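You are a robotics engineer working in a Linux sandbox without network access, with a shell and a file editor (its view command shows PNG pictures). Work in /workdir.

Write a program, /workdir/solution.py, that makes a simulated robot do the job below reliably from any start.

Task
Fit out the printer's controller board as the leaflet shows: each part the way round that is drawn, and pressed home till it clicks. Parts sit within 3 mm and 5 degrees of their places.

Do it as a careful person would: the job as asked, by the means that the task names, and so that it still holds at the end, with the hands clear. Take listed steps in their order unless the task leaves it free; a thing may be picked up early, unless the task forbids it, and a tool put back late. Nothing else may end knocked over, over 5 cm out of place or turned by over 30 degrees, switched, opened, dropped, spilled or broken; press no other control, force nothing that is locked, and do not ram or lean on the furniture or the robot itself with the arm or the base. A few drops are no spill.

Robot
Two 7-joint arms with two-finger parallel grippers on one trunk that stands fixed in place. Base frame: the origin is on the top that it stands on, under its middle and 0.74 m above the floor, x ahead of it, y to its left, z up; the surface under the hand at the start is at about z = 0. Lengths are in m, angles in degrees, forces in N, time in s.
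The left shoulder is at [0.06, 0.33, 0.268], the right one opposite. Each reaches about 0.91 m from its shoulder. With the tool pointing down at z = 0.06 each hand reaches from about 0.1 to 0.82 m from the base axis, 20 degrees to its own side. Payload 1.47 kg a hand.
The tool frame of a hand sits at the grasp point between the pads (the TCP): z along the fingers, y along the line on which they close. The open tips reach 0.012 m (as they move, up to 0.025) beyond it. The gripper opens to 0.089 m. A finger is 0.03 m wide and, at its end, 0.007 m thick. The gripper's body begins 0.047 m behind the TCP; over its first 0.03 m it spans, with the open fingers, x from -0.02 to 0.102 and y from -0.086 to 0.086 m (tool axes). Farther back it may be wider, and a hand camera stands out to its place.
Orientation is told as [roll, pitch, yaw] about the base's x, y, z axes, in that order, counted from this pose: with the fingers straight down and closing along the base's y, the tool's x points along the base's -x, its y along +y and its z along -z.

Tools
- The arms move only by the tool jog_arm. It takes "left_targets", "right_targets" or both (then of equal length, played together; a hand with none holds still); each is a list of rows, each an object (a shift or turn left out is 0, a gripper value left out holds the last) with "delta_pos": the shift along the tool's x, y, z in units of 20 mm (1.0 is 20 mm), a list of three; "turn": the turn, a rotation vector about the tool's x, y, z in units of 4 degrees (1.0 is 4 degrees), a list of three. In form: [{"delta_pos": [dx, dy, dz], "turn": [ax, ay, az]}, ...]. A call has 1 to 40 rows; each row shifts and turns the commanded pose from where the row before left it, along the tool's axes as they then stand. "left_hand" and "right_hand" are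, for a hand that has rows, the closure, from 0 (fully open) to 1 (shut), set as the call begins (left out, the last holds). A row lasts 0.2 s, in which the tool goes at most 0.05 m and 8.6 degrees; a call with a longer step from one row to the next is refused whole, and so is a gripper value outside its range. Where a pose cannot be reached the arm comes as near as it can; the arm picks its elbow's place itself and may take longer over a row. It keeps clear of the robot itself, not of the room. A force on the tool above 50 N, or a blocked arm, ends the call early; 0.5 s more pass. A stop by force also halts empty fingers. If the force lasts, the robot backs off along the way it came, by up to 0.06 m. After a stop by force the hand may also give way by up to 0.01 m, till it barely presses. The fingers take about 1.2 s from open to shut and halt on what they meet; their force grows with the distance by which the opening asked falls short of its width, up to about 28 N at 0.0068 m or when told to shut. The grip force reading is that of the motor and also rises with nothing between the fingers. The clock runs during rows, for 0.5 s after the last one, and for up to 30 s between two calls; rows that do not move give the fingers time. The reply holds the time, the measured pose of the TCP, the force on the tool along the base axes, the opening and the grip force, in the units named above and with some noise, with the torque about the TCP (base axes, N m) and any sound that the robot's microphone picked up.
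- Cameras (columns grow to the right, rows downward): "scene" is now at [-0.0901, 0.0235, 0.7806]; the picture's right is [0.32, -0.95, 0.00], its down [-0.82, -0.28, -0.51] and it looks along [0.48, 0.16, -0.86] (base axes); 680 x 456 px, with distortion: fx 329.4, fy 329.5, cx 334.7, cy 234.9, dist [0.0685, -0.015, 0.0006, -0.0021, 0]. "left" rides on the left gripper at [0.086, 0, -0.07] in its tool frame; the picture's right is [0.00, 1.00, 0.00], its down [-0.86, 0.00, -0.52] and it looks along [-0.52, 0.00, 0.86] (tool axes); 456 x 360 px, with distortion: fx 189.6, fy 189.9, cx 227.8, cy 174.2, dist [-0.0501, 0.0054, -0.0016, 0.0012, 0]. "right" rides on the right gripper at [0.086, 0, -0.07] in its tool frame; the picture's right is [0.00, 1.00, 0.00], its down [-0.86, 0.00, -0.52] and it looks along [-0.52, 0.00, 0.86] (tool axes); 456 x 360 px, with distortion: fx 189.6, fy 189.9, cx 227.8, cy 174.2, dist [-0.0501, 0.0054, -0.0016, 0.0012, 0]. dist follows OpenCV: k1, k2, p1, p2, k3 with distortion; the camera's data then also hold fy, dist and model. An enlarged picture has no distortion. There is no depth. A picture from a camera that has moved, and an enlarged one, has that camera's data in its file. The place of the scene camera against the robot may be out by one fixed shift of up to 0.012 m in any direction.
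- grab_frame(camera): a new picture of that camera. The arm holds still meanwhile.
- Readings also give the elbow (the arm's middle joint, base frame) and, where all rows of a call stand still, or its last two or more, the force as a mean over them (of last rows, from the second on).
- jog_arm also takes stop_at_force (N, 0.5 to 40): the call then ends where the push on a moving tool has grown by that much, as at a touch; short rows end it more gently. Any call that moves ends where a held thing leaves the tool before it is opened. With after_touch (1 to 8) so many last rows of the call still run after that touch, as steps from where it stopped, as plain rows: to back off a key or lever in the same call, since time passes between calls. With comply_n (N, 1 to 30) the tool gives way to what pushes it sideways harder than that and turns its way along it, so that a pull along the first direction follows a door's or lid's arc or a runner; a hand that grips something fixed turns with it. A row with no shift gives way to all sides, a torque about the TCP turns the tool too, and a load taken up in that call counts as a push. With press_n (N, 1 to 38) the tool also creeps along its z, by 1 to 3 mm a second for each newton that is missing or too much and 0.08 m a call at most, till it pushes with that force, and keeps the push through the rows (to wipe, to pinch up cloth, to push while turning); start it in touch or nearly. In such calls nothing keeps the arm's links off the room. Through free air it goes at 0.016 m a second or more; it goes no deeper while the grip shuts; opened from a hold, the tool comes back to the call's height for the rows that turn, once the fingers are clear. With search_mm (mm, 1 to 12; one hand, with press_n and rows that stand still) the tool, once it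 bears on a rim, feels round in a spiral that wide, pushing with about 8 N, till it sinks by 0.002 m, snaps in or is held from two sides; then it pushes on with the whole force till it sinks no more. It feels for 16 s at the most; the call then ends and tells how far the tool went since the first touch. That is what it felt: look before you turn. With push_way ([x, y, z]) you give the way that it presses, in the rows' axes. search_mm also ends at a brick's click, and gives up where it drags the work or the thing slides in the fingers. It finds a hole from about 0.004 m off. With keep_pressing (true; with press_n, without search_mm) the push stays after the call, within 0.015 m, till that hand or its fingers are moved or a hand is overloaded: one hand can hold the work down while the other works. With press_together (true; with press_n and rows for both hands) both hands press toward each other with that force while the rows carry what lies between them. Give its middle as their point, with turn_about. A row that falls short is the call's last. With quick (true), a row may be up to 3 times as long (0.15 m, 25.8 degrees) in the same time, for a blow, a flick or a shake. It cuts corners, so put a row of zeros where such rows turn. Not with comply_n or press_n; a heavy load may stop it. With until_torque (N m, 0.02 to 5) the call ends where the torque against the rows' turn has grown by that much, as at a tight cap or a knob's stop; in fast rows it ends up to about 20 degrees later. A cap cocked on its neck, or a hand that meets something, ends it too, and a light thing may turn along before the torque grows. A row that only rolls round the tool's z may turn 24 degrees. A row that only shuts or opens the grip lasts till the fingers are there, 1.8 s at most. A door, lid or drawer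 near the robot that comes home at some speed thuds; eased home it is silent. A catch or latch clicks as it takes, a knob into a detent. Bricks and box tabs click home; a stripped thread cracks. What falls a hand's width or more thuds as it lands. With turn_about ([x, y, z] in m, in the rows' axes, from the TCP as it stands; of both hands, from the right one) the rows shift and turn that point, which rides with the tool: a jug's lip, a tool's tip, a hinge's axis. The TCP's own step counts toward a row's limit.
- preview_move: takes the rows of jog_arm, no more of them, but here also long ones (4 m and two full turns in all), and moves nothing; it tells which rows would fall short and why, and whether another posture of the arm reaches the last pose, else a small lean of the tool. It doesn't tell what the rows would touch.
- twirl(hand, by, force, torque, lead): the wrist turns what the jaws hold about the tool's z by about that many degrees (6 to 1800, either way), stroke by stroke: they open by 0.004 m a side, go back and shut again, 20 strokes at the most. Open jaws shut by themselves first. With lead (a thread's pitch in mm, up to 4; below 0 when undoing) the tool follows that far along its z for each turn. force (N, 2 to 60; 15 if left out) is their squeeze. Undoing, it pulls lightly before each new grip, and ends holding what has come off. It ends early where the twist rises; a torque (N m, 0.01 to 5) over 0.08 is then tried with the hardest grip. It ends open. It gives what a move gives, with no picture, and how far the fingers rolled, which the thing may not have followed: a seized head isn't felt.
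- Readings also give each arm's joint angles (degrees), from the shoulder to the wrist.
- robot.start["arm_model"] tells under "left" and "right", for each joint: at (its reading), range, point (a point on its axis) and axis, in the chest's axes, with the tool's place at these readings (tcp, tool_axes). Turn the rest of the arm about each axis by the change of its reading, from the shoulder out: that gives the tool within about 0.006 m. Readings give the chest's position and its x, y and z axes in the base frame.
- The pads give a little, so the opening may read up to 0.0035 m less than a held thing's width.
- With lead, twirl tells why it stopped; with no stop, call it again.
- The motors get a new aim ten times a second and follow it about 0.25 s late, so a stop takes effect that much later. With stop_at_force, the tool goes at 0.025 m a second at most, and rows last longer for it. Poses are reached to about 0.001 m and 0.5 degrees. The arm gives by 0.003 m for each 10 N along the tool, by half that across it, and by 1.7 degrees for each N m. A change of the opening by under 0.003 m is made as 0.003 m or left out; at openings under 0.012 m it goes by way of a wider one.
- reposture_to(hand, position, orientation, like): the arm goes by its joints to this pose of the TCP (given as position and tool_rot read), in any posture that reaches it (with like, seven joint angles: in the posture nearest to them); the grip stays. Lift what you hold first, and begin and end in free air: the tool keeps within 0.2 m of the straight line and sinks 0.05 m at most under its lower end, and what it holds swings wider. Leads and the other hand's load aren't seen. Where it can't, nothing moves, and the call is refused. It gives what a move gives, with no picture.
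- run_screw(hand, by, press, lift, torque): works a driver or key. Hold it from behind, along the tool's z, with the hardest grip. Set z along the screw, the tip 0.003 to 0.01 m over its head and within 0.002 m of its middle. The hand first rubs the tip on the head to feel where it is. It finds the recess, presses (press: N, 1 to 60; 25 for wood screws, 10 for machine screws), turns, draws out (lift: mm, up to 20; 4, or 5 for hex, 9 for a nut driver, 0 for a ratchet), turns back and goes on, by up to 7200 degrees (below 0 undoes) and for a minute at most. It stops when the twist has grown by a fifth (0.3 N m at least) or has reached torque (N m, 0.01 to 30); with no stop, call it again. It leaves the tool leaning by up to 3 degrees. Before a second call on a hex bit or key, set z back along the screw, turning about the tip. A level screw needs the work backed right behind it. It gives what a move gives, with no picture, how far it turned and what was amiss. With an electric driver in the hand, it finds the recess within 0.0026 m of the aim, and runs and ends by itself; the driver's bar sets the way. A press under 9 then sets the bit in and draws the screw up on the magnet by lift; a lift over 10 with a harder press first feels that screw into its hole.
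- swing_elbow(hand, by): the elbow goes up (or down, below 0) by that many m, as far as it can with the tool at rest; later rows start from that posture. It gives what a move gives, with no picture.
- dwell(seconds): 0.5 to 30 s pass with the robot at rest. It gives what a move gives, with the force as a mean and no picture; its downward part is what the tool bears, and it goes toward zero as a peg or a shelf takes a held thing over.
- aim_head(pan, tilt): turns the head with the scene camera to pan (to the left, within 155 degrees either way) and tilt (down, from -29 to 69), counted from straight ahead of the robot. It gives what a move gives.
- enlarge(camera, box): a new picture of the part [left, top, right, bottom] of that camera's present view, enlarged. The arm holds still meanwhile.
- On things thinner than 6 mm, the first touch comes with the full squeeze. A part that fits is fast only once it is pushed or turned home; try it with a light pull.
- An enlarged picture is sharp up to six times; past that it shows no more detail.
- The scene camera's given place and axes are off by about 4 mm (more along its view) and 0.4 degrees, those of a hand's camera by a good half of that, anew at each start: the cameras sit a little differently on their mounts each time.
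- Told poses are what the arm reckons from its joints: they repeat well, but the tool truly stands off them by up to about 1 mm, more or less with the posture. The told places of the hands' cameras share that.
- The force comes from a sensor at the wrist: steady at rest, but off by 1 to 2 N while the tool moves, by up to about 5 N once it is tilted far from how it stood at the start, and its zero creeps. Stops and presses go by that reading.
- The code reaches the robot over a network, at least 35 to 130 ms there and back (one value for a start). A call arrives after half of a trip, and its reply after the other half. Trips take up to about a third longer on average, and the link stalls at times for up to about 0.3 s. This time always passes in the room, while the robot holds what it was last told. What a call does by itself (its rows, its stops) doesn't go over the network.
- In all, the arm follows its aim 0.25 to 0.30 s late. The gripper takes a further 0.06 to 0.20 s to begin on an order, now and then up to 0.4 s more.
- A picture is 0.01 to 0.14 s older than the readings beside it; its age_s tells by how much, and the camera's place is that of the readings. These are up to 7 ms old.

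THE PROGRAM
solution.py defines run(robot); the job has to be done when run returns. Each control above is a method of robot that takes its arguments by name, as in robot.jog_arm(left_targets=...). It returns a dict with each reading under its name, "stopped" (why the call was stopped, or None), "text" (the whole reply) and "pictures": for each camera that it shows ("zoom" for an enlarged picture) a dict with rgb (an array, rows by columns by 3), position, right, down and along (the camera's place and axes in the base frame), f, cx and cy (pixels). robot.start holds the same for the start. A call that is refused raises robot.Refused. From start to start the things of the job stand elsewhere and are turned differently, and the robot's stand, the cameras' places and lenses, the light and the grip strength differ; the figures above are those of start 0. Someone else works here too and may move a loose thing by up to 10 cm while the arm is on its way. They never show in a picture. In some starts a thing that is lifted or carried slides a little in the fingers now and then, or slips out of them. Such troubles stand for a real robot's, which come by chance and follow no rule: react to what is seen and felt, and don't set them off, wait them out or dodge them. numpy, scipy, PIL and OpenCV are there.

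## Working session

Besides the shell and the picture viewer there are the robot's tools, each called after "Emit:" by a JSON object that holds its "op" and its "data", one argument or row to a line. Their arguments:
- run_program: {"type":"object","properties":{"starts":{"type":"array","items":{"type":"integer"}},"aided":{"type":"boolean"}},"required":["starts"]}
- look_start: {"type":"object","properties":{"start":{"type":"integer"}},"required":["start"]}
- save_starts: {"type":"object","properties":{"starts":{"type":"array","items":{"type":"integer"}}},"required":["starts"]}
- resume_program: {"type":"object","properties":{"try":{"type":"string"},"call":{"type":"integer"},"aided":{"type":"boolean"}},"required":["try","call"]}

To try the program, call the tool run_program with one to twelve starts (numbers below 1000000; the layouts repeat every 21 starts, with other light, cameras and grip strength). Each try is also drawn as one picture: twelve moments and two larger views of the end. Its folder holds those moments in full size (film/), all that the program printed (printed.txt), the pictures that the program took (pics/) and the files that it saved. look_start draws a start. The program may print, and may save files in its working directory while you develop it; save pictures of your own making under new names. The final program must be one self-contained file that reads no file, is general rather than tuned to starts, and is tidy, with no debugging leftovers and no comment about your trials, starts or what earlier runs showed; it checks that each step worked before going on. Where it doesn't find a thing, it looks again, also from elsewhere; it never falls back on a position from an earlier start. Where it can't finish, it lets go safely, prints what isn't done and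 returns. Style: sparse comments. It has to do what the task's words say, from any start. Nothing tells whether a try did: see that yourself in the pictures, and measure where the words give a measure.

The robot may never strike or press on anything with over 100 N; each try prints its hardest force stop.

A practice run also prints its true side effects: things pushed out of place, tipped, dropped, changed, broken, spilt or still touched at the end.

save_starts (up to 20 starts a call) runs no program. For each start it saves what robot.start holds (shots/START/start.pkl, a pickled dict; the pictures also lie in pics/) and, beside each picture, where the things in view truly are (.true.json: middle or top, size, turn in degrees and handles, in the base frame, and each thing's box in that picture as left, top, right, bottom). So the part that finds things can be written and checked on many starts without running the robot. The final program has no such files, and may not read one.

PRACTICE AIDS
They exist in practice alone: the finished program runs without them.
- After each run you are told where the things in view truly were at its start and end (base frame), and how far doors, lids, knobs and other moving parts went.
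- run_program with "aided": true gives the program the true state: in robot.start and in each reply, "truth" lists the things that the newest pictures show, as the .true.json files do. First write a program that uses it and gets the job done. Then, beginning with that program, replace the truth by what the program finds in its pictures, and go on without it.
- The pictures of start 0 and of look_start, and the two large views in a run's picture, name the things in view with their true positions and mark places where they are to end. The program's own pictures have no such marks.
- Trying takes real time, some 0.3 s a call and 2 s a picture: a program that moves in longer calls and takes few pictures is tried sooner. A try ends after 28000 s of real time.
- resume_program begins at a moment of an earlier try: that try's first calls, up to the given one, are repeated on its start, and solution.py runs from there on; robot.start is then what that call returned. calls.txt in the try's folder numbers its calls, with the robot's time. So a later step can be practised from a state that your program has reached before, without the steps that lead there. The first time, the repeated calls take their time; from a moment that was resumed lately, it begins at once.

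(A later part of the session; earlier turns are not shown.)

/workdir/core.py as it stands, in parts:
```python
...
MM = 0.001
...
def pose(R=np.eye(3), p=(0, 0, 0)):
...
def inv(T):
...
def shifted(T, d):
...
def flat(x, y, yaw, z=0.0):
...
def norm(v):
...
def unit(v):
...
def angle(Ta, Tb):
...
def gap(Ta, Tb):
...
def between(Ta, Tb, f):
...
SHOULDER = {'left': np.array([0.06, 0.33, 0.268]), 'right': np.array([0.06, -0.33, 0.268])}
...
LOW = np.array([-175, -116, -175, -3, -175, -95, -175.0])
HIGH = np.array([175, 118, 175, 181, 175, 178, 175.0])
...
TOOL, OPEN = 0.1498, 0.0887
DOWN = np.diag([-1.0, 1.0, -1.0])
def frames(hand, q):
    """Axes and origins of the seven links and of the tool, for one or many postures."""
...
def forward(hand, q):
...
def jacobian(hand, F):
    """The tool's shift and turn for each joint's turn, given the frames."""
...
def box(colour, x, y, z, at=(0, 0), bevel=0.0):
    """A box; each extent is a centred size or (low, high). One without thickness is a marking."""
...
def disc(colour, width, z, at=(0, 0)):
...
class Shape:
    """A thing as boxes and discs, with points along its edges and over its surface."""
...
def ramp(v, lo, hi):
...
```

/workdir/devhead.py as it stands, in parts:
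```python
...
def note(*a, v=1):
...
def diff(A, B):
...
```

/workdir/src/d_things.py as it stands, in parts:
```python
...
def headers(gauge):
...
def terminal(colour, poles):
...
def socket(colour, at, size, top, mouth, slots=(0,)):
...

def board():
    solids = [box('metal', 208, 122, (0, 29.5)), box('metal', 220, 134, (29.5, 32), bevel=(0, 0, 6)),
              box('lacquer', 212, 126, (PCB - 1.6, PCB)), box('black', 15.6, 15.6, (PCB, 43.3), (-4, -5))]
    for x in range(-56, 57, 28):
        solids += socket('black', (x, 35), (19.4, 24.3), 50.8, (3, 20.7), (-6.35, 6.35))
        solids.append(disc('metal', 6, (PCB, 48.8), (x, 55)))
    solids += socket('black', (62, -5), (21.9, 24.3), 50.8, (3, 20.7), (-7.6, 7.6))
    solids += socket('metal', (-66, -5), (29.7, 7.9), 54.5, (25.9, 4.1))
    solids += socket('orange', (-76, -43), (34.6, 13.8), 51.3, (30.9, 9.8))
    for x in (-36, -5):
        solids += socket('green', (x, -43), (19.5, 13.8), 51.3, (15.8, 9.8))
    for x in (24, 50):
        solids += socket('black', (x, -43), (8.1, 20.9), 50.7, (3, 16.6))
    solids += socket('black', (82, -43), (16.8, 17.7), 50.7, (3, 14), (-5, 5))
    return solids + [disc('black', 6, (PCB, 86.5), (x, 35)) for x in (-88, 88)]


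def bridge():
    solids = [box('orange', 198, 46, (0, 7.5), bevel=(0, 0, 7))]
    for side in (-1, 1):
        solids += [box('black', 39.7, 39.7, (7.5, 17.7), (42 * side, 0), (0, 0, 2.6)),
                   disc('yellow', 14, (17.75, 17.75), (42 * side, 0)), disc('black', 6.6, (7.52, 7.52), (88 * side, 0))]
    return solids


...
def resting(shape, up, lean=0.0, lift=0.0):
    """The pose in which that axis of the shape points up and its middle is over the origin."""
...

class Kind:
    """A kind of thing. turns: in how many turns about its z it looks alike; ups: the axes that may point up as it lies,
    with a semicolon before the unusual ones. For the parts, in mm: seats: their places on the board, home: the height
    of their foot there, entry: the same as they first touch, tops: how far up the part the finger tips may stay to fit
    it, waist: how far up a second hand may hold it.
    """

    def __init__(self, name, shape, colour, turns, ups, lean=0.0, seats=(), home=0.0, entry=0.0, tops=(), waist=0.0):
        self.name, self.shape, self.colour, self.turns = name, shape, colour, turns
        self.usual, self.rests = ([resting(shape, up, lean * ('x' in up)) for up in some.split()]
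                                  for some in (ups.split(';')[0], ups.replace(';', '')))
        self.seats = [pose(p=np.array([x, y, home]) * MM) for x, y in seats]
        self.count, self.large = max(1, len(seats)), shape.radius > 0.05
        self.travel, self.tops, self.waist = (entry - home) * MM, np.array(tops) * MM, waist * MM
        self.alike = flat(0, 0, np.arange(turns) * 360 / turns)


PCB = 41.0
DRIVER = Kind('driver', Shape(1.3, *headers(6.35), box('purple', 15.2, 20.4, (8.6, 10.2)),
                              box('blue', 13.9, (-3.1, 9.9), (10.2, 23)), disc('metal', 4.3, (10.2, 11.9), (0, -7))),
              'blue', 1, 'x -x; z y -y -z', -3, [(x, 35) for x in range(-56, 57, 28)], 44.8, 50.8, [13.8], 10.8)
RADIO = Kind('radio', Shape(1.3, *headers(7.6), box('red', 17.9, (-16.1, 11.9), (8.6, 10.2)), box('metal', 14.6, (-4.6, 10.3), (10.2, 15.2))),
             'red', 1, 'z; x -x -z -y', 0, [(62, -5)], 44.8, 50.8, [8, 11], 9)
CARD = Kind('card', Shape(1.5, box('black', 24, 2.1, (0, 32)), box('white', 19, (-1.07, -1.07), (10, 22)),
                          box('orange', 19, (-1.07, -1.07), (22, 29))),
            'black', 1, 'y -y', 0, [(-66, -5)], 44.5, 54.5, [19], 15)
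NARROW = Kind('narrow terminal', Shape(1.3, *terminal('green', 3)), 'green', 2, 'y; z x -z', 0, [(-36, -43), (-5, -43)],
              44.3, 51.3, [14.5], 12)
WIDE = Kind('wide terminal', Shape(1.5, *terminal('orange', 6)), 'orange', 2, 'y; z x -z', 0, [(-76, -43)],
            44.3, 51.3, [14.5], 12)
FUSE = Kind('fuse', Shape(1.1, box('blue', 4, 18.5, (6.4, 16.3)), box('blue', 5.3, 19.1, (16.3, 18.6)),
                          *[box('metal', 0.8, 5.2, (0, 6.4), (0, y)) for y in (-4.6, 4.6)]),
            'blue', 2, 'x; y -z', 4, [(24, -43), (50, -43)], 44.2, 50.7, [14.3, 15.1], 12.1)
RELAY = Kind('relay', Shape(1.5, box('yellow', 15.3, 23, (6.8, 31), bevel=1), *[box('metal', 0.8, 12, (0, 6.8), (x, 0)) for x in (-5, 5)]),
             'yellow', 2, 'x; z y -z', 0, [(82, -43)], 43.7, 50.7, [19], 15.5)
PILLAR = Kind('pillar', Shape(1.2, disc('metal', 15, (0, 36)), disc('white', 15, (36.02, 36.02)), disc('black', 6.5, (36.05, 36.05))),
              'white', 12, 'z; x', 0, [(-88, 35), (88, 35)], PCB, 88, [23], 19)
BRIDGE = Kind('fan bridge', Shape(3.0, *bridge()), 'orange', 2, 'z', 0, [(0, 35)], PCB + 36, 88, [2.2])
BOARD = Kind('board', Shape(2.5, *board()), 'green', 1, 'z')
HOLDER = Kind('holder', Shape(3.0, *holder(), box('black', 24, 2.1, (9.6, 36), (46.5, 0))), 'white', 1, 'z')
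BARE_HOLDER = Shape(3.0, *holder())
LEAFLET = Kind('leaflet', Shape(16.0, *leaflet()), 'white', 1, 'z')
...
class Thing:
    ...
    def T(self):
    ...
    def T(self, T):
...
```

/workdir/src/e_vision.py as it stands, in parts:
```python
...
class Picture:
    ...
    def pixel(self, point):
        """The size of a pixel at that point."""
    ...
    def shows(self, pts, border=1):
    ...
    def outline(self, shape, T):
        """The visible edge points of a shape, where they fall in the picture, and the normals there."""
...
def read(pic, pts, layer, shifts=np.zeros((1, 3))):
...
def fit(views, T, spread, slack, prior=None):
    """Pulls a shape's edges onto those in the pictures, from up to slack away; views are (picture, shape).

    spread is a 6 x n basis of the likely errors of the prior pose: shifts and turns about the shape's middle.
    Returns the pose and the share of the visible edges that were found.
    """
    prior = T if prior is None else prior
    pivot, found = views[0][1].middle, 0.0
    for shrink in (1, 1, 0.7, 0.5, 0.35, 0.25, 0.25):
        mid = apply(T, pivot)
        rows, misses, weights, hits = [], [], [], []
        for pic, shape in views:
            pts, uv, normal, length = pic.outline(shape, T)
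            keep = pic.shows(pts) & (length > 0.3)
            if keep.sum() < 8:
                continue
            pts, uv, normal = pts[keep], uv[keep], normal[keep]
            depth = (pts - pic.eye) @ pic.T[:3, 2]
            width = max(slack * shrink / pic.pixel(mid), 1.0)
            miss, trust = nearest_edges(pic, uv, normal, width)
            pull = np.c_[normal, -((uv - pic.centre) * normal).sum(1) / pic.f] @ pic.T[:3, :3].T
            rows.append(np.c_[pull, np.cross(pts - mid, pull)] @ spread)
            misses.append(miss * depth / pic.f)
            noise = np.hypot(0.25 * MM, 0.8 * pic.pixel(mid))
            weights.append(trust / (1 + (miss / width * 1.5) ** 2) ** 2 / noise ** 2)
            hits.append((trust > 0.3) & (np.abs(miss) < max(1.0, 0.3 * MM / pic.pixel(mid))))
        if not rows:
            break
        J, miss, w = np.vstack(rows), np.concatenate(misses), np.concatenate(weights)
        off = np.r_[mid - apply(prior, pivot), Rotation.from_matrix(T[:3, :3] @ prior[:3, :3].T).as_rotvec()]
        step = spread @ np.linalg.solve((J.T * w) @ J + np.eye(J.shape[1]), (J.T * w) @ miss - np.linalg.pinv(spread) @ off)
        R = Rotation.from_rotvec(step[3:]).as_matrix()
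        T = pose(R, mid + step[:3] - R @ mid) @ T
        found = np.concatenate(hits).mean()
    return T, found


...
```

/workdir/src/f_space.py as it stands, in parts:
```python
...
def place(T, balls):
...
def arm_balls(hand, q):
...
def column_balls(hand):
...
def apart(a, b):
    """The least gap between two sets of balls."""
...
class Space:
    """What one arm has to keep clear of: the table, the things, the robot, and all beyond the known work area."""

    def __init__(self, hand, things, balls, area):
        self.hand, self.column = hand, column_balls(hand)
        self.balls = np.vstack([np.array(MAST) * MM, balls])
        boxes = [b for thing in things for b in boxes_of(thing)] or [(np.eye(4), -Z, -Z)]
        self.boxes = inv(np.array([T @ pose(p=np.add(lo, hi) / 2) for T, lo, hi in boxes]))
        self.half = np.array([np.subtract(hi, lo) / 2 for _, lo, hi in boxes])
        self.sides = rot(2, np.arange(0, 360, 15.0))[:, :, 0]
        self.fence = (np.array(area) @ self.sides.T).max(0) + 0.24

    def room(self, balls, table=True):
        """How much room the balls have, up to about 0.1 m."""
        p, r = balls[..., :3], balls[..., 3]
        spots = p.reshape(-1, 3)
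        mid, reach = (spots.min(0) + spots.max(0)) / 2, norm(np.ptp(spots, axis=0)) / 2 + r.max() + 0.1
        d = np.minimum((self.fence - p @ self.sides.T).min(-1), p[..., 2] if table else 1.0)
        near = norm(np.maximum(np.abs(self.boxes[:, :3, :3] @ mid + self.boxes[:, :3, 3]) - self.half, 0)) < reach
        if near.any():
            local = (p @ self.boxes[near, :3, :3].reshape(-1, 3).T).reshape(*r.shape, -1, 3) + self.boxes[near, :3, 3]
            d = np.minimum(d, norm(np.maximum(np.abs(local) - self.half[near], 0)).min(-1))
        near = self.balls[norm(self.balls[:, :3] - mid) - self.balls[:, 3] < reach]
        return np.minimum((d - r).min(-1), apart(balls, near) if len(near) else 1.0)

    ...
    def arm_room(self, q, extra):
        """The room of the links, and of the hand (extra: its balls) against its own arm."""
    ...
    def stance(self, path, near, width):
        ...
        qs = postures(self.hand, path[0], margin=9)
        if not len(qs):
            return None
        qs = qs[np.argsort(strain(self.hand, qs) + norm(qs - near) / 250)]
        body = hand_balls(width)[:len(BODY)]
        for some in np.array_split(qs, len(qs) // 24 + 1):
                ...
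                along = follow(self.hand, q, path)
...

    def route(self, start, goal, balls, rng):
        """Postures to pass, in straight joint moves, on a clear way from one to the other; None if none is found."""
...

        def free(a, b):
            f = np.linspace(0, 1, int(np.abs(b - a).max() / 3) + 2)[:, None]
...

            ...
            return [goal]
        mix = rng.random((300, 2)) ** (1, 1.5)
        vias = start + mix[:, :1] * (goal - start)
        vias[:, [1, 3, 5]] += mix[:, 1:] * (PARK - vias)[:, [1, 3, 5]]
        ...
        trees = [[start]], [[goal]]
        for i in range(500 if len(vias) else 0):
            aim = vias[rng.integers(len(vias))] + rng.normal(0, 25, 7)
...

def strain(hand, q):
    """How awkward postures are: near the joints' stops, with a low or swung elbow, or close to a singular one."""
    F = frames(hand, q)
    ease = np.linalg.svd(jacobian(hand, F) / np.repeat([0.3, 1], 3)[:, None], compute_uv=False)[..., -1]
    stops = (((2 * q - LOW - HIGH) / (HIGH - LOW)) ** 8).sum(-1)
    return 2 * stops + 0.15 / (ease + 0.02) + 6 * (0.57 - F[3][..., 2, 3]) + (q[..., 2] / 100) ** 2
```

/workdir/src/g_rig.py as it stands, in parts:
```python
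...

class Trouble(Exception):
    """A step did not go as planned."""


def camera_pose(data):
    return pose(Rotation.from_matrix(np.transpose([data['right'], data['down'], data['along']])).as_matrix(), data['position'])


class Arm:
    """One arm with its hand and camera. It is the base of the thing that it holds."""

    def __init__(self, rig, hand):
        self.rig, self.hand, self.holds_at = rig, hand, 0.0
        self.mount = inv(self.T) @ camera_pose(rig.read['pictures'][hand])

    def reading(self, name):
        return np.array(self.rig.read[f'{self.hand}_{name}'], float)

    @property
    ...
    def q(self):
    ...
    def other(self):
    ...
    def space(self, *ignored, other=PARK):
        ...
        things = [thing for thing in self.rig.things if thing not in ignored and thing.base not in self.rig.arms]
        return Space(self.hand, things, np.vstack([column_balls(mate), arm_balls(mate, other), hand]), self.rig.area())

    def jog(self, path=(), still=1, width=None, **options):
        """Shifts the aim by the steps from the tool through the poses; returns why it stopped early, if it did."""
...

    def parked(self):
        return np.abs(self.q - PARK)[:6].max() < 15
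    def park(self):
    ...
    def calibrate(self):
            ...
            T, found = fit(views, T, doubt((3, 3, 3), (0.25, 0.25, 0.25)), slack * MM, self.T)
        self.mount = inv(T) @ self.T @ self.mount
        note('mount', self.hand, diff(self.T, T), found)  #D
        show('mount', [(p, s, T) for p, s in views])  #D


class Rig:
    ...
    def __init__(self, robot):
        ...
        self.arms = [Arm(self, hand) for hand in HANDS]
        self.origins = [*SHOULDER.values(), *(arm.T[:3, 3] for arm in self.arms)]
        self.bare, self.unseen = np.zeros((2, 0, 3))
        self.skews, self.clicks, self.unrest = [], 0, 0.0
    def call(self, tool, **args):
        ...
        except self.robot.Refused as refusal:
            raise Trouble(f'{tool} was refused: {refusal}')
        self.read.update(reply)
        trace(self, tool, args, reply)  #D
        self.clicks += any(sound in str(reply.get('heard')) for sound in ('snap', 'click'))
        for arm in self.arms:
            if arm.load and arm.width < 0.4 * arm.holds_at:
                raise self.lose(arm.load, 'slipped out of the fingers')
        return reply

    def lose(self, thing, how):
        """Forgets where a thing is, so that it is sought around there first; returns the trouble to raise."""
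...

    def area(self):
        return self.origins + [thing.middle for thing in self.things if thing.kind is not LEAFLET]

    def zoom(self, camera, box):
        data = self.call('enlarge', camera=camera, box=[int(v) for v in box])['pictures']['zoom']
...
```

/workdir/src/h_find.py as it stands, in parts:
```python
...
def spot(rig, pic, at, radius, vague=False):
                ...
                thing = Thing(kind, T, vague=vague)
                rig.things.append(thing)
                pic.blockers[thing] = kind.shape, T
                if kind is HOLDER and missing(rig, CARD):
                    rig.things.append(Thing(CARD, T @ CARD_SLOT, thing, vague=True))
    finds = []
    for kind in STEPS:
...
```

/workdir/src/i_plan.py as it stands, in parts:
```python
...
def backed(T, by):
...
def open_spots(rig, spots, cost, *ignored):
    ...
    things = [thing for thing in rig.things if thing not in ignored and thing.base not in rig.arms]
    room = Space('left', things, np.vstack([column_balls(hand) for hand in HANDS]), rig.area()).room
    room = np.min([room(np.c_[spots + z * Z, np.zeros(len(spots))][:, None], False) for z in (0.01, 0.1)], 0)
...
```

View /workdir/tmp/a.jpg

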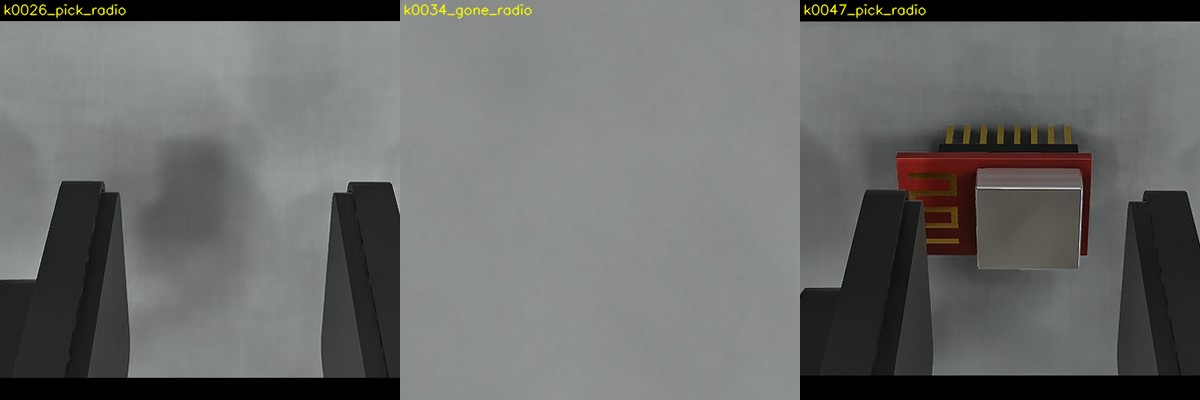

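```bash
cd /workdir && cp -r src tmp/src_ctx5 && python - <<'E'
import re
def sub(f,a,b,n=1):
    s=open(f).read(); assert s.count(a)>=1,(f,a); assert n==0 or s.count(a)==n,(f,a,s.count(a)); open(f,'w').write(s.replace(a,b))
f='src/d_things.py'
s=open(f).read()
i,j=s.index('def board():'),s.index('def bridge():')
s=s[:i]+'''def board():
    solids = [box('metal', 210, 122.5, (0, 30.9)), box('metal', 221, 133, (30.9, 33.4), bevel=(0, 0, 6)),
              box('lacquer', 212.4, 126.2, (PCB - 1.6, PCB)), box('black', 15.6, 15.6, (PCB, 43.7), (-4, -5))]
    for x in range(-56, 57, 28):
        solids += socket('black', (x, 35), (19.4, 24.3), 50.5, (2.7, 20.5), (-6.35, 6.35))
        solids.append(disc('metal', 6.3, (PCB, 48), (x, 55)))
    solids += socket('black', (62, -5), (21.9, 24.3), 50.5, (2.7, 20.5), (-7.6, 7.6))
    solids += socket('metal', (-66, -5), (29.7, 7.9), 54.3, (25.6, 3.5))
    solids += socket('orange', (-76, -43), (35.2, 13.8), 51.1, (29.8, 8.9))
    for x in (-36, -5):
        solids += socket('green', (x, -43), (19.65, 13.8), 51.1, (15.1, 8.9))
    for x in (24, 50):
        solids += socket('black', (x, -43), (8.1, 20.9), 50.5, (2.7, 16.4))
    solids += socket('black', (82, -43), (16.8, 17.7), 50.5, (2.7, 13.9), (-5, 5))
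    return solids + [disc('black', 5.7, (PCB, 86.5), (x, 35)) for x in (-88, 88)]


'''+s[j:]
i,j=s.index('class Kind:'),s.index("BOARD = Kind")
s=s[:i]+'''class Kind:
    """A kind of thing. turns: in how many turns about its z it looks alike; ups: the axes that may point up as it lies,
    with a semicolon before the unusual ones. For the parts, in mm: seats: their places on the board, home and rim: the
    height of their foot when home and when it first touches, beside: a shift from the seat at which the foot lands on
    the rim, tops: how far up the part the finger tips may stay to fit it, waist: how far up a second hand may hold it.
    """

    def __init__(self, name, shape, colour, turns, ups, lean=0.0, seats=(), home=0.0, rim=0.0, beside=(0, 0), tops=(), waist=0.0):
        self.name, self.shape, self.colour, self.turns = name, shape, colour, turns
        self.usual, self.rests = ([resting(shape, up, lean * ('x' in up)) for up in some.split()]
                                  for some in (ups.split(';')[0], ups.replace(';', '')))
        self.seats = [pose(p=np.array([x, y, home]) * MM) for x, y in seats]
        self.count, self.large = max(1, len(seats)), shape.radius > 0.05
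        self.travel, self.beside = (rim - home) * MM, np.array([*beside, 0]) * MM
        self.tops, self.waist = np.array(tops) * MM, waist * MM
        self.alike = flat(0, 0, np.arange(turns) * 360 / turns)

    def rest_like(self, T):
        """The resting pose whose tilt is nearest to that of T."""
        return min((rest @ alike for rest in self.rests for alike in self.alike), key=lambda rest: norm(rest[2, :3] - T[2, :3]))


PCB = 41.4
DRIVER = Kind('driver', Shape(1.3, *headers(6.35), box('purple', 15.2, 20.4, (8.6, 10.2)),
                              box('blue', 13.9, (-3.1, 9.9), (10.2, 23)), disc('metal', 4.3, (10.2, 11.9), (0, -7))),
              'blue', 1, 'x -x; z y -y -z', -3, [(x, 35) for x in range(-56, 57, 28)], 44.3, 50.5, (2.8, 0), [13.8], 10.8)
RADIO = Kind('radio', Shape(1.3, *headers(7.6), box('red', 17.9, (-16.1, 11.9), (8.6, 10.2)), box('metal', 14.6, (-4.6, 10.3), (10.2, 15.2))),
             'red', 1, 'z; x -x -z -y', 0, [(62, -5)], 44.3, 50.5, (2.8, 0), [8, 11], 9)
CARD = Kind('card', Shape(1.5, box('black', 24, 2.1, (0, 32)), box('white', 19, (-1.07, -1.07), (10, 22)),
                          box('orange', 19, (-1.07, -1.07), (22, 29))),
            'black', 1, 'y -y', 0, [(-66, -5)], 42, 54.3, (0, -2.9), [19], 15)
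NARROW = Kind('narrow terminal', Shape(1.3, *terminal('green', 3)), 'green', 2, 'y; z x -z', 0, [(-36, -43), (-5, -43)],
              43.1, 51.1, (2.5, -2.5), [14.5], 12)
WIDE = Kind('wide terminal', Shape(1.5, *terminal('orange', 6)), 'orange', 2, 'y; z x -z', 0, [(-76, -43)],
            43.1, 51.1, (-2.5, -2.5), [14.5], 12)
FUSE = Kind('fuse', Shape(1.1, box('blue', 4, 18.5, (6.4, 16.3)), box('blue', 5.3, 19.1, (16.3, 18.6)),
                          *[box('metal', 0.8, 5.2, (0, 6.4), (0, y)) for y in (-4.6, 4.6)]),
            'blue', 2, 'x; y -z', 4, [(24, -43), (50, -43)], 44.1, 50.5, (-2.6, 0), [14.3, 15.1], 12.1)
RELAY = Kind('relay', Shape(1.5, box('yellow', 15.3, 23, (6.8, 31), bevel=1), *[box('metal', 0.8, 12, (0, 6.8), (x, 0)) for x in (-5, 5)]),
             'yellow', 2, 'x; z y -z', 0, [(82, -43)], 43.7, 50.5, (2.5, 0), [19], 15.5)
PILLAR = Kind('pillar', Shape(1.2, disc('metal', 15, (0, 36)), disc('white', 15, (36.02, 36.02)), disc('black', 6.5, (36.05, 36.05))),
              'white', 12, 'z; x', 0, [(-88, 35), (88, 35)], 41.7, 88, (0, 5.4), [23], 19)
BRIDGE = Kind('fan bridge', Shape(3.0, *bridge()), 'orange', 2, 'z', 0, [(0, 35)], 77.7, 88, (0, 7), [2.2])
'''+s[j:]
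open(f,'w').write(s)

f='src/e_vision.py'
sub(f,"""    Returns the pose and the share of the visible edges that were found.""","""    Returns the pose and the share of the visible edges that were found in the last view.""")
sub(f,"""        rows, misses, weights, hits = [], [], [], []
        for pic, shape in views:
            pts, uv, normal, length = pic.outline(shape, T)
            keep = pic.shows(pts) & (length > 0.3)
""","""        rows, misses, weights = [], [], []
        for pic, shape in views:
            pts, uv, normal, length = pic.outline(shape, T)
            keep, found = pic.shows(pts) & (length > 0.3), 0.0
""")
sub(f,"""            noise = np.hypot(0.25 * MM, 0.8 * pic.pixel(mid))
""","""            noise = np.hypot(0.25 * MM, 0.8 * pic.pixel(mid)) * max(1, len(pts) / 40) ** 0.5
""")
sub(f,"""            hits.append((trust > 0.3) & (np.abs(miss) < max(1.0, 0.3 * MM / pic.pixel(mid))))
""","""            found = np.mean((trust > 0.3) & (np.abs(miss) < max(1.0, 0.3 * MM / pic.pixel(mid))))
""")
sub(f,"""        found = np.concatenate(hits).mean()
""","")
E
cat t10.py; sed -n 1,60p t22.py
```

```text
from dv import *
import sys,os
C=np.array([0.4,0.05,0])
for s in map(int,sys.argv[1:]):
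    os.environ['LOG']=f'tmp/log{s}.txt'; open(f'tmp/log{s}.txt','w')
    pic=overview(s); rig=FakeRig(); t=time.time()
    f=f'tmp/big{s}.pkl'
    if os.path.exists(f):
        rig.things=[Thing(KINDS[n],T) for n,T in pickle.load(open(f,'rb'))]
        pic.blockers.update({t:(t.shape,t.T) for t in rig.things if t.kind.large})
    spot(rig,pic,C,0.65)
    pickle.dump([(t.kind.name,t.T) for t in rig.things if t.kind.large or t.kind is CARD],open(f,'wb'))
    pickle.dump([(t.kind.name,t.T) for t in rig.things],open(f'tmp/world{s}.pkl','wb'))
    tr=truth(s); out=[]; ok=[]
    for th in rig.things:
        if th.kind in (LEAFLET,HOLDER,BRIDGE): continue
        c=[(norm((th.middle-x['centre'])[:2]),i) for i,x in enumerate(tr) if x['name']==th.kind.name]
        if c and min(c)[0]<0.022: tr.pop(min(c)[1]); ok.append((getattr(th,'mark',9),th.kind.name))
        else: out.append(f"FALSE {th.kind.name} {getattr(th,'mark',0):.2f} {th.middle[:2].round(2)}")
    print(s,f'{time.time()-t:.0f}s',*[l.split()[-4][:5] for l in open(f'tmp/log{s}.txt').read().replace('[ ','[').splitlines() if 'sweep' in l],'low',*[f'{n[:4]}{m:.2f}' for m,n in sorted(ok)[:3]],*out,*[f"MISS {x['name']} {x['centre'][:2]}" for x in tr],flush=True)
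from dv import *
from ba import adjust
import ba2,sys
def sock(c,at,size,top,mouth,P,slots=(0,)): return [box(c,*size,(P,top),at)]+[box('black',*mouth,(top+.02,)*2,(at[0]+x,at[1])) for x in slots]
def mkb(P):
    p=P['P']; s=[box('metal',P['bl'],P['bw'],(0,29.5)),box('metal',P['cl'],P['cw'],(29.5,P['ch']),bevel=(0,0,6)),box('lacquer',P['L'],P['W'],(p-1.6,p)),box('black',P['chip'],P['chip'],(p,P['chiph']),(P['chipx'],P['chipy']))]
    for i in range(-2,3):
        s+=sock('black',(i*P['pitch'],P['dy']),(P['dw'],P['dl']),P['dt'],(P['dm'],P['dn']),p,(-P['dg'],P['dg'])); s.append(disc('metal',P['capd'],(p,P['caph']),(i*P['pitch']+P['capx'],P['capy'])))
    s+=sock('black',(P['rx'],P['ry']),(P['rw'],P['dl']),P['dt'],(P['dm'],P['dn']),p,(-P['rg'],P['rg']))
    s+=sock('metal',(P['cx'],P['cy']),(P['cl2'],P['cw2']),P['ct'],(P['cm'],P['cn']),p)
    s+=sock('orange',(P['ox'],P['ty']),(P['ol'],P['tw']),P['tt'],(P['om'],P['tn']),p)
    for x in('g1','g2'): s+=sock('green',(P[x],P['ty']),(P['gl'],P['tw']),P['tt'],(P['gm'],P['tn']),p)
    for x in('f1','f2'): s+=sock('black',(P[x],P['fy']),(P['fw'],P['fl']),P['ft'],(P['fm'],P['fn']),p)
    s+=sock('black',(P['yx'],P['fy']),(P['yw'],P['yl']),P['yt'],(P['fm'],P['yn']),p,(-P['yg'],P['yg']))
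    return Shape(3.5,*s,*[disc('black',P['pd'],(p,P['ph']),(x*P['px'],P['py'])) for x in(-1,1)])
P=dict(P=41,bl=208,bw=122,cl=220,cw=134,ch=32,L=212,W=126,chip=15.6,chiph=43.3,chipx=-4,chipy=-5,pitch=28,dy=35,dw=19.4,dl=24.3,dt=50.8,dm=3,dn=20.7,dg=6.35,capd=6,caph=48.8,capx=0,capy=55,rx=62,ry=-5,rw=21.9,rg=7.6,cx=-66,cy=-5,cl2=29.7,cw2=7.9,ct=54.5,cm=25.9,cn=4.1,ox=-76,ty=-43,ol=34.6,tw=13.8,tt=51.3,om=30.9,tn=9.8,g1=-36,g2=-5,gl=19.5,gm=15.8,f1=24,f2=50,fy=-43,fw=8.1,fl=20.9,ft=50.7,fm=3,fn=16.6,yx=82,yw=16.8,yl=17.7,yt=50.7,yn=14,yg=5,pd=6,ph=86.5,px=88,py=35)
def level(T): return flat(T[0,3],T[1,3],heading(T))
def pairs(runs='019'):
    out=[]
    for f in sorted(glob.glob(f'runs/{runs}*/k*_seat_*.pkl')):
        g=[g for g in sorted(glob.glob(f.split('/k')[0]+'/k*_board.pkl')) if g<f][-1]
        (w,_),(c,d)=unkeep(g),unkeep(f)
        for p in(w,c): p.blockers={k:v for k,v in p.blockers.items() if v[0] is not BOARD.shape}
        out.append((f,w,c,d))
    return out
if __name__=='__main__':
    V=[]; N=[]; cnt={}
    for f,w,c,d in pairs():
        k=f.split('/')[1]+f.split('seat_')[1]; cnt[k]=cnt.get(k,0)+1
        if cnt[k]>2: continue
        b=Thing(BOARD,d['T0']); sharpen([w,c],b,doubt((3,3,1),(.3,.3,2))); V+=[[[w],b.T.copy()],[[c],b.T.copy()]] if 'sep' in sys.argv else [[[w,c],b.T]]; N.append(f[9:-4])
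    ba2.fast()
    import ba
    src=open('ba.py').read().replace("T0=[v[1] for v in views]","T0=[flat(v[1][0,3],v[1][1,3],heading(v[1])) for v in views]"); exec(src)
    P=adjust(mkb,P,V,sig=dict(dy=0.01,capx=1),iters=7,slack=1.0,pose_sig=(5,5,.04,.012,.012,3) if 'tight' in sys.argv else (5,5,.15,.05,.05,3))
    for n,v in zip(N,V): print(n,(v[1][2,3]*1000).round(1),(v[1][2,:2]*57.3).round(2),end=' | ')
```

```bash
cd /workdir && cat > ed.py <<'E'
def sub(f,a,b,n=1):
    f='/workdir/src/'+f; s=open(f).read(); assert s.count(a)>=1,(f,a); assert n==0 or s.count(a)==n,(f,a,s.count(a)); open(f,'w').write(s.replace(a,b))
def cut(f,a,b,new):
    f='/workdir/src/'+f; s=open(f).read(); i=s.index(a); j=s.index(b,i+1) if b else len(s); open(f,'w').write(s[:i]+new+s[j:])
E
python - <<'E'
from ed import *
sub('d_things.py','43.1, 51.1, (2.5, -2.5)','43.1, 51.1, (0, -4.5)')
sub('d_things.py','43.1, 51.1, (-2.5, -2.5)','43.1, 51.1, (0, -4.5)')
sub('d_things.py','(-2.6, 0)','(-2.7, 0)')
f='g_rig.py'
sub(f,'''class Trouble(Exception):
    """A step did not go as planned."""
''','''class Trouble(Exception):
    """A step did not go as planned."""


class Refusal(Trouble):
    """The robot refused a call."""
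''')
sub(f,'''    """One arm with its hand and camera. It is the base of the thing that it holds."""

    def __init__(self, rig, hand):
        self.rig, self.hand, self.holds_at = rig, hand, 0.0
''','''    """One arm with its hand and camera. It is the base of the thing that it holds.

    The tool follows its commanded pose (aim) in steps of about a millimetre, so moves are reckoned from the aim.
    """

    def __init__(self, rig, hand):
        self.rig, self.hand, self.holds_at = rig, hand, 0.0
        self.aim, self.barred = self.T, []
''')
sub(f,'''        return Space(self.hand, things, np.vstack([column_balls(mate), arm_balls(mate, other), hand]), self.rig.area())
''','''        return Space(self.hand, things, np.vstack([column_balls(mate), arm_balls(mate, other), hand]), self.rig.area, self.barred)
''')
cut(f,'    def jog(self','    def parked(self','''    def command(self, tool, aim, **args):
        """Makes a move that is to end at this aim; returns why it stopped early, if it did."""
        stopped = self.rig.call(tool, **args)['stopped']
        self.aim = self.T if stopped else aim
        for arm in self.rig.arms:
            if arm.load and arm.width < 0.4 * arm.holds_at:
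                raise self.rig.lose(arm.load, 'slipped out of the fingers')
        return stopped

    def jog(self, path=(), still=1, width=None, **options):
        poses = [self.aim, *path]
        steps = [inv(a) @ b for a, b in zip(poses, path)]
        rows = [{'delta_pos': (T[:3, 3] / 0.02).tolist(),
                 'turn': (Rotation.from_matrix(T[:3, :3]).as_rotvec(degrees=True) / 4).tolist()} for T in steps]
        if width is not None:
            options[f'{self.hand}_hand'] = float(np.clip(1 - width / OPEN, 0, 1))
        return self.command('jog_arm', poses[-1], **{f'{self.hand}_targets': rows + [{}] * still}, **options)

    def move(self, T, step=0.025, **options):
        n = int(np.clip(np.ceil(max(gap(self.aim, T) / step, angle(self.aim, T) / 6)), 1, 37))
        return self.jog(between(self.aim, T, np.arange(1, n + 1) / n), **options)

    def go(self, T, tolerance=1.3, **options):
        """A straight move through free air, corrected if the tool is not within tolerance (mm) of the pose."""
        for _ in range(3):
            stopped = self.move(T, **options)
            if stopped:
                raise Trouble(stopped)
            if gap(self.T, T) < tolerance * MM and angle(self.T, T) < 0.3 + 0.5 * tolerance:
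                return
            note('resync', diff(T, self.T), v=2)  #D
            self.aim = self.T
        if gap(self.T, T) > (tolerance + 2) * MM:
            raise Trouble('a pose is out of reach')

    def feel(self, T, step, force):
        """A slow straight move that ends at a touch; returns whether it touched."""
        way = unit((T - self.aim)[:3, 3])
        stopped = self.move(T, step, stop_at_force=force)
        if stopped and 'line' in stopped:
            self.aim = shifted(T, way * ((self.T - T)[:3, 3] @ way))
        return bool(stopped)

    def back_off(self, by, **options):
        self.go(backed(self.T, by), tolerance=6, still=0, **options)

    def grip(self, width):
        self.jog(width=width)

    def bear(self, force, zero):
        """Leans on what the tool touches so that it pushes back straight up with that force, allowing for the arm's give."""
        J, more = jacobian(self.hand, frames(self.hand, self.q)), force * Z - (self.force - zero)
        give = J @ J[:3].T @ more / 900 + np.r_[more * (0.13, 0.13, 0.26) * MM, 0, 0, 0]
        T = pose(Rotation.from_rotvec(-give[3:]).as_matrix() @ self.aim[:3, :3], self.aim[:3, 3] - give[:3])
        return self.move(T, step=0.003, still=2)

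    def relax(self):
        self.move(self.T, step=0.005)

    def reposture(self, q):
        """A straight move of the joints, in legs over which the tool stays near a straight line."""
        start = self.q
        for legs in range(1, 9):
            stops = np.linspace(start, q, legs + 1)
            paths = forward(self.hand, np.linspace(stops[:-1], stops[1:], 9))[..., :3, 3]
            if norm(paths - np.linspace(paths[0], paths[-1], 9)).max() < 0.12 and \\
                    (np.minimum(paths[0], paths[-1]) - paths)[..., 2].max() < 0.03:
                break
        for stop in stops[1:]:
            T = forward(self.hand, stop)
            turn = Rotation.from_matrix(T[:3, :3] @ DOWN).as_euler('xyz', degrees=True)
            try:
                stopped = self.command('reposture_to', T, hand=self.hand, position=T[:3, 3].tolist(),
                                       orientation=turn.tolist(), like=stop.tolist())
            except Refusal:
                note('refused', self.hand[0], self.q, stop)  #D
                stopped = self.trace(stop)
            note('rep', self.hand[0], stop, 'off', np.abs(self.q - stop).max(), T[:3, 3] * 1000, v=2)  #D
            if stopped:
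                raise Trouble(stopped)
            if np.abs(self.q - stop).max() > 30 or gap(self.T, T) > 0.02:
                raise Trouble('the arm took another posture')

    def trace(self, q):
        """Jogs the tool along the path that a straight move of the joints gives it, while the joints keep to that move."""
        qs = np.linspace(self.q, q, int(np.abs(q - self.q).sum() / 4) + 2)[1:]
        for some in np.array_split(qs, len(qs) // 16 + 1):
            stopped = self.jog(forward(self.hand, some), still=0)
            if stopped or np.abs(self.q - some[-1]).max() > 30:
                return stopped
        return None

    def travel(self, q):
        """Goes to a posture by a clear way; the other arm parks first if it is empty and in the way."""
        mate, way = self.other, self.route(q)
        if not mate.load and not mate.parked():
            there = np.vstack([arm_balls(self.hand, q), place(forward(self.hand, q), self.balls())])
            if not way or apart(there, np.vstack([arm_balls(mate.hand, mate.q), place(mate.T, mate.balls())])) < 0.13:
                mate.park()
                way = self.route(q)
        self.barred.append(q)
        if not way:
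            raise Trouble('no clear way')
        for via in way:
            self.reposture(via)
        self.barred.pop()

    def route(self, q):
        balls, space = self.balls(), self.space(other=self.other.q)
        tips = [[x, 0, 0.012, self.width / 2 + 0.016] for x in (-0.006, 0.006)]
        balls = np.vstack([balls[balls[:, 3] > 0.01], tips])
        return self.load and space.route(self.q, q, balls, self.rig.rng, True) or space.route(self.q, q, balls, self.rig.rng)

''')
sub(f,'''        self.mount = inv(T) @ self.T @ self.mount
''','''        self.mount = inv(T) @ self.T @ self.mount
        # The fingers' rounded edges make them look nearer than they are.
        self.mount[:3, 3] += 1.5 * MM * unit(self.mount[:3, 3] - 0.02 * Z)
''')
sub(f,'''        self.origins = [*SHOULDER.values(), *(arm.T[:3, 3] for arm in self.arms)]
''','''        self.area = [*SHOULDER.values(), *(arm.T[:3, 3] for arm in self.arms)]
''')
sub(f,'''            raise Trouble(f'{tool} was refused: {refusal}')
''','''            raise Refusal(f'{tool} was refused: {refusal}')
''')
sub(f,'''        for arm in self.arms:
            if arm.load and arm.width < 0.4 * arm.holds_at:
                raise self.lose(arm.load, 'slipped out of the fingers')
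        return reply
''','''        return reply
''')
cut(f,'    def area(self):','    def zoom(','')
sub('h_find.py','rig.area()','rig.area')
sub('h_find.py','''            rig.things.append(thing)


def bare''','''            rig.things.append(thing)
    rig.area += [thing.middle for thing in rig.things if thing.kind is not LEAFLET and not thing.base]


def bare''')
sub('i_plan.py','rig.area()','rig.area')
f='f_space.py'
sub(f,'''    def __init__(self, hand, things, balls, area):
        self.hand, self.column = hand, column_balls(hand)
''','''    def __init__(self, hand, things, balls, area, barred=()):
        self.hand, self.column, self.barred = hand, column_balls(hand), barred
''')
sub(f,'''        self.fence = (np.array(area) @ self.sides.T).max(0) + 0.24
''','''        self.hull = (np.array(area) @ self.sides.T).max(0)
''')
sub(f,'''        d = np.minimum((self.fence - p @ self.sides.T).min(-1), p[..., 2] if table else 1.0)
''','''        d = np.minimum(self.inside(p) + 0.24, p[..., 2] if table else 1.0)
''')
sub(f,'''    def room(self, balls, table=True):''','''    def inside(self, p):
        return (self.hull - p @ self.sides.T).min(-1)

    def room(self, balls, table=True):''')
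sub(f,'''        if not len(qs):
            return None
''','''        for q in self.barred:
            qs = qs[np.abs(qs - q).max(1) > 30]
        if not len(qs):
            return None
''')
cut(f,'    def route(self, start','        def free(','''    def route(self, start, goal, balls, rng, low=False):
        """Postures to pass, in straight joint moves, on a clear way from one to the other; None if none is found.

        A low way keeps the tool near the table and over the work area.
        """
        tools = forward(self.hand, np.array([start, goal]))[:, :3, 3]
        ceiling, border = tools[:, 2].max() + 0.15, min(self.inside(tools).min(), 0) - 0.07

        def room(q):
            T = forward(self.hand, q)
            hand, tool = place(T, balls), T[..., :3, 3]
            high = (hand[..., 2] - hand[..., 3]).min(-1) - 0.05
            if low:
                high = np.min([high, ceiling - tool[..., 2], self.inside(tool) - border], 0)
            return np.min([self.arm_room(q, balls) + 0.02, self.room(hand), apart(hand, self.column), high], 0)

''')
sub(f,'''        mix = rng.random((300, 2)) ** (1, 1.5)
''','''        mix = rng.random((600 if low else 300, 2)) ** (1, 5 if low else 1.5)
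''')
sub(f,'''        for i in range(500 if len(vias) else 0):''','''        for i in range((150 if low else 500) if len(vias) else 0):''')
cut(f,'def strain(',None,'''def strain(hand, q):
    """How awkward postures are: near the joints' stops, with a low or swung elbow, a wrist bent back, or nearly singular."""
    F = frames(hand, q)
    ease = np.linalg.svd(jacobian(hand, F) / np.repeat([0.3, 1], 3)[:, None], compute_uv=False)[..., -1]
    stops = (((2 * q - LOW - HIGH) / (HIGH - LOW)) ** 8).sum(-1)
    wrist = ramp(q[..., 5], 25, -5) + ramp(np.abs(q[..., 4]), 90, 140) + ramp(q[..., 3], 45, 30)
    return 2 * stops + 0.15 / (ease + 0.02) + 6 * (0.57 - F[3][..., 2, 3]) + (q[..., 2] / 100) ** 2 + 1.5 * wrist
''')
E
grep -n "trace" src/*.py devhead.py | head
```

```text
src/g_rig.py:147:                stopped = self.trace(stop)
src/g_rig.py:154:    def trace(self, q):
src/g_rig.py:241:        trace(self, tool, args, reply)  #D
devhead.py:15:def trace(rig, tool, args, reply):
```

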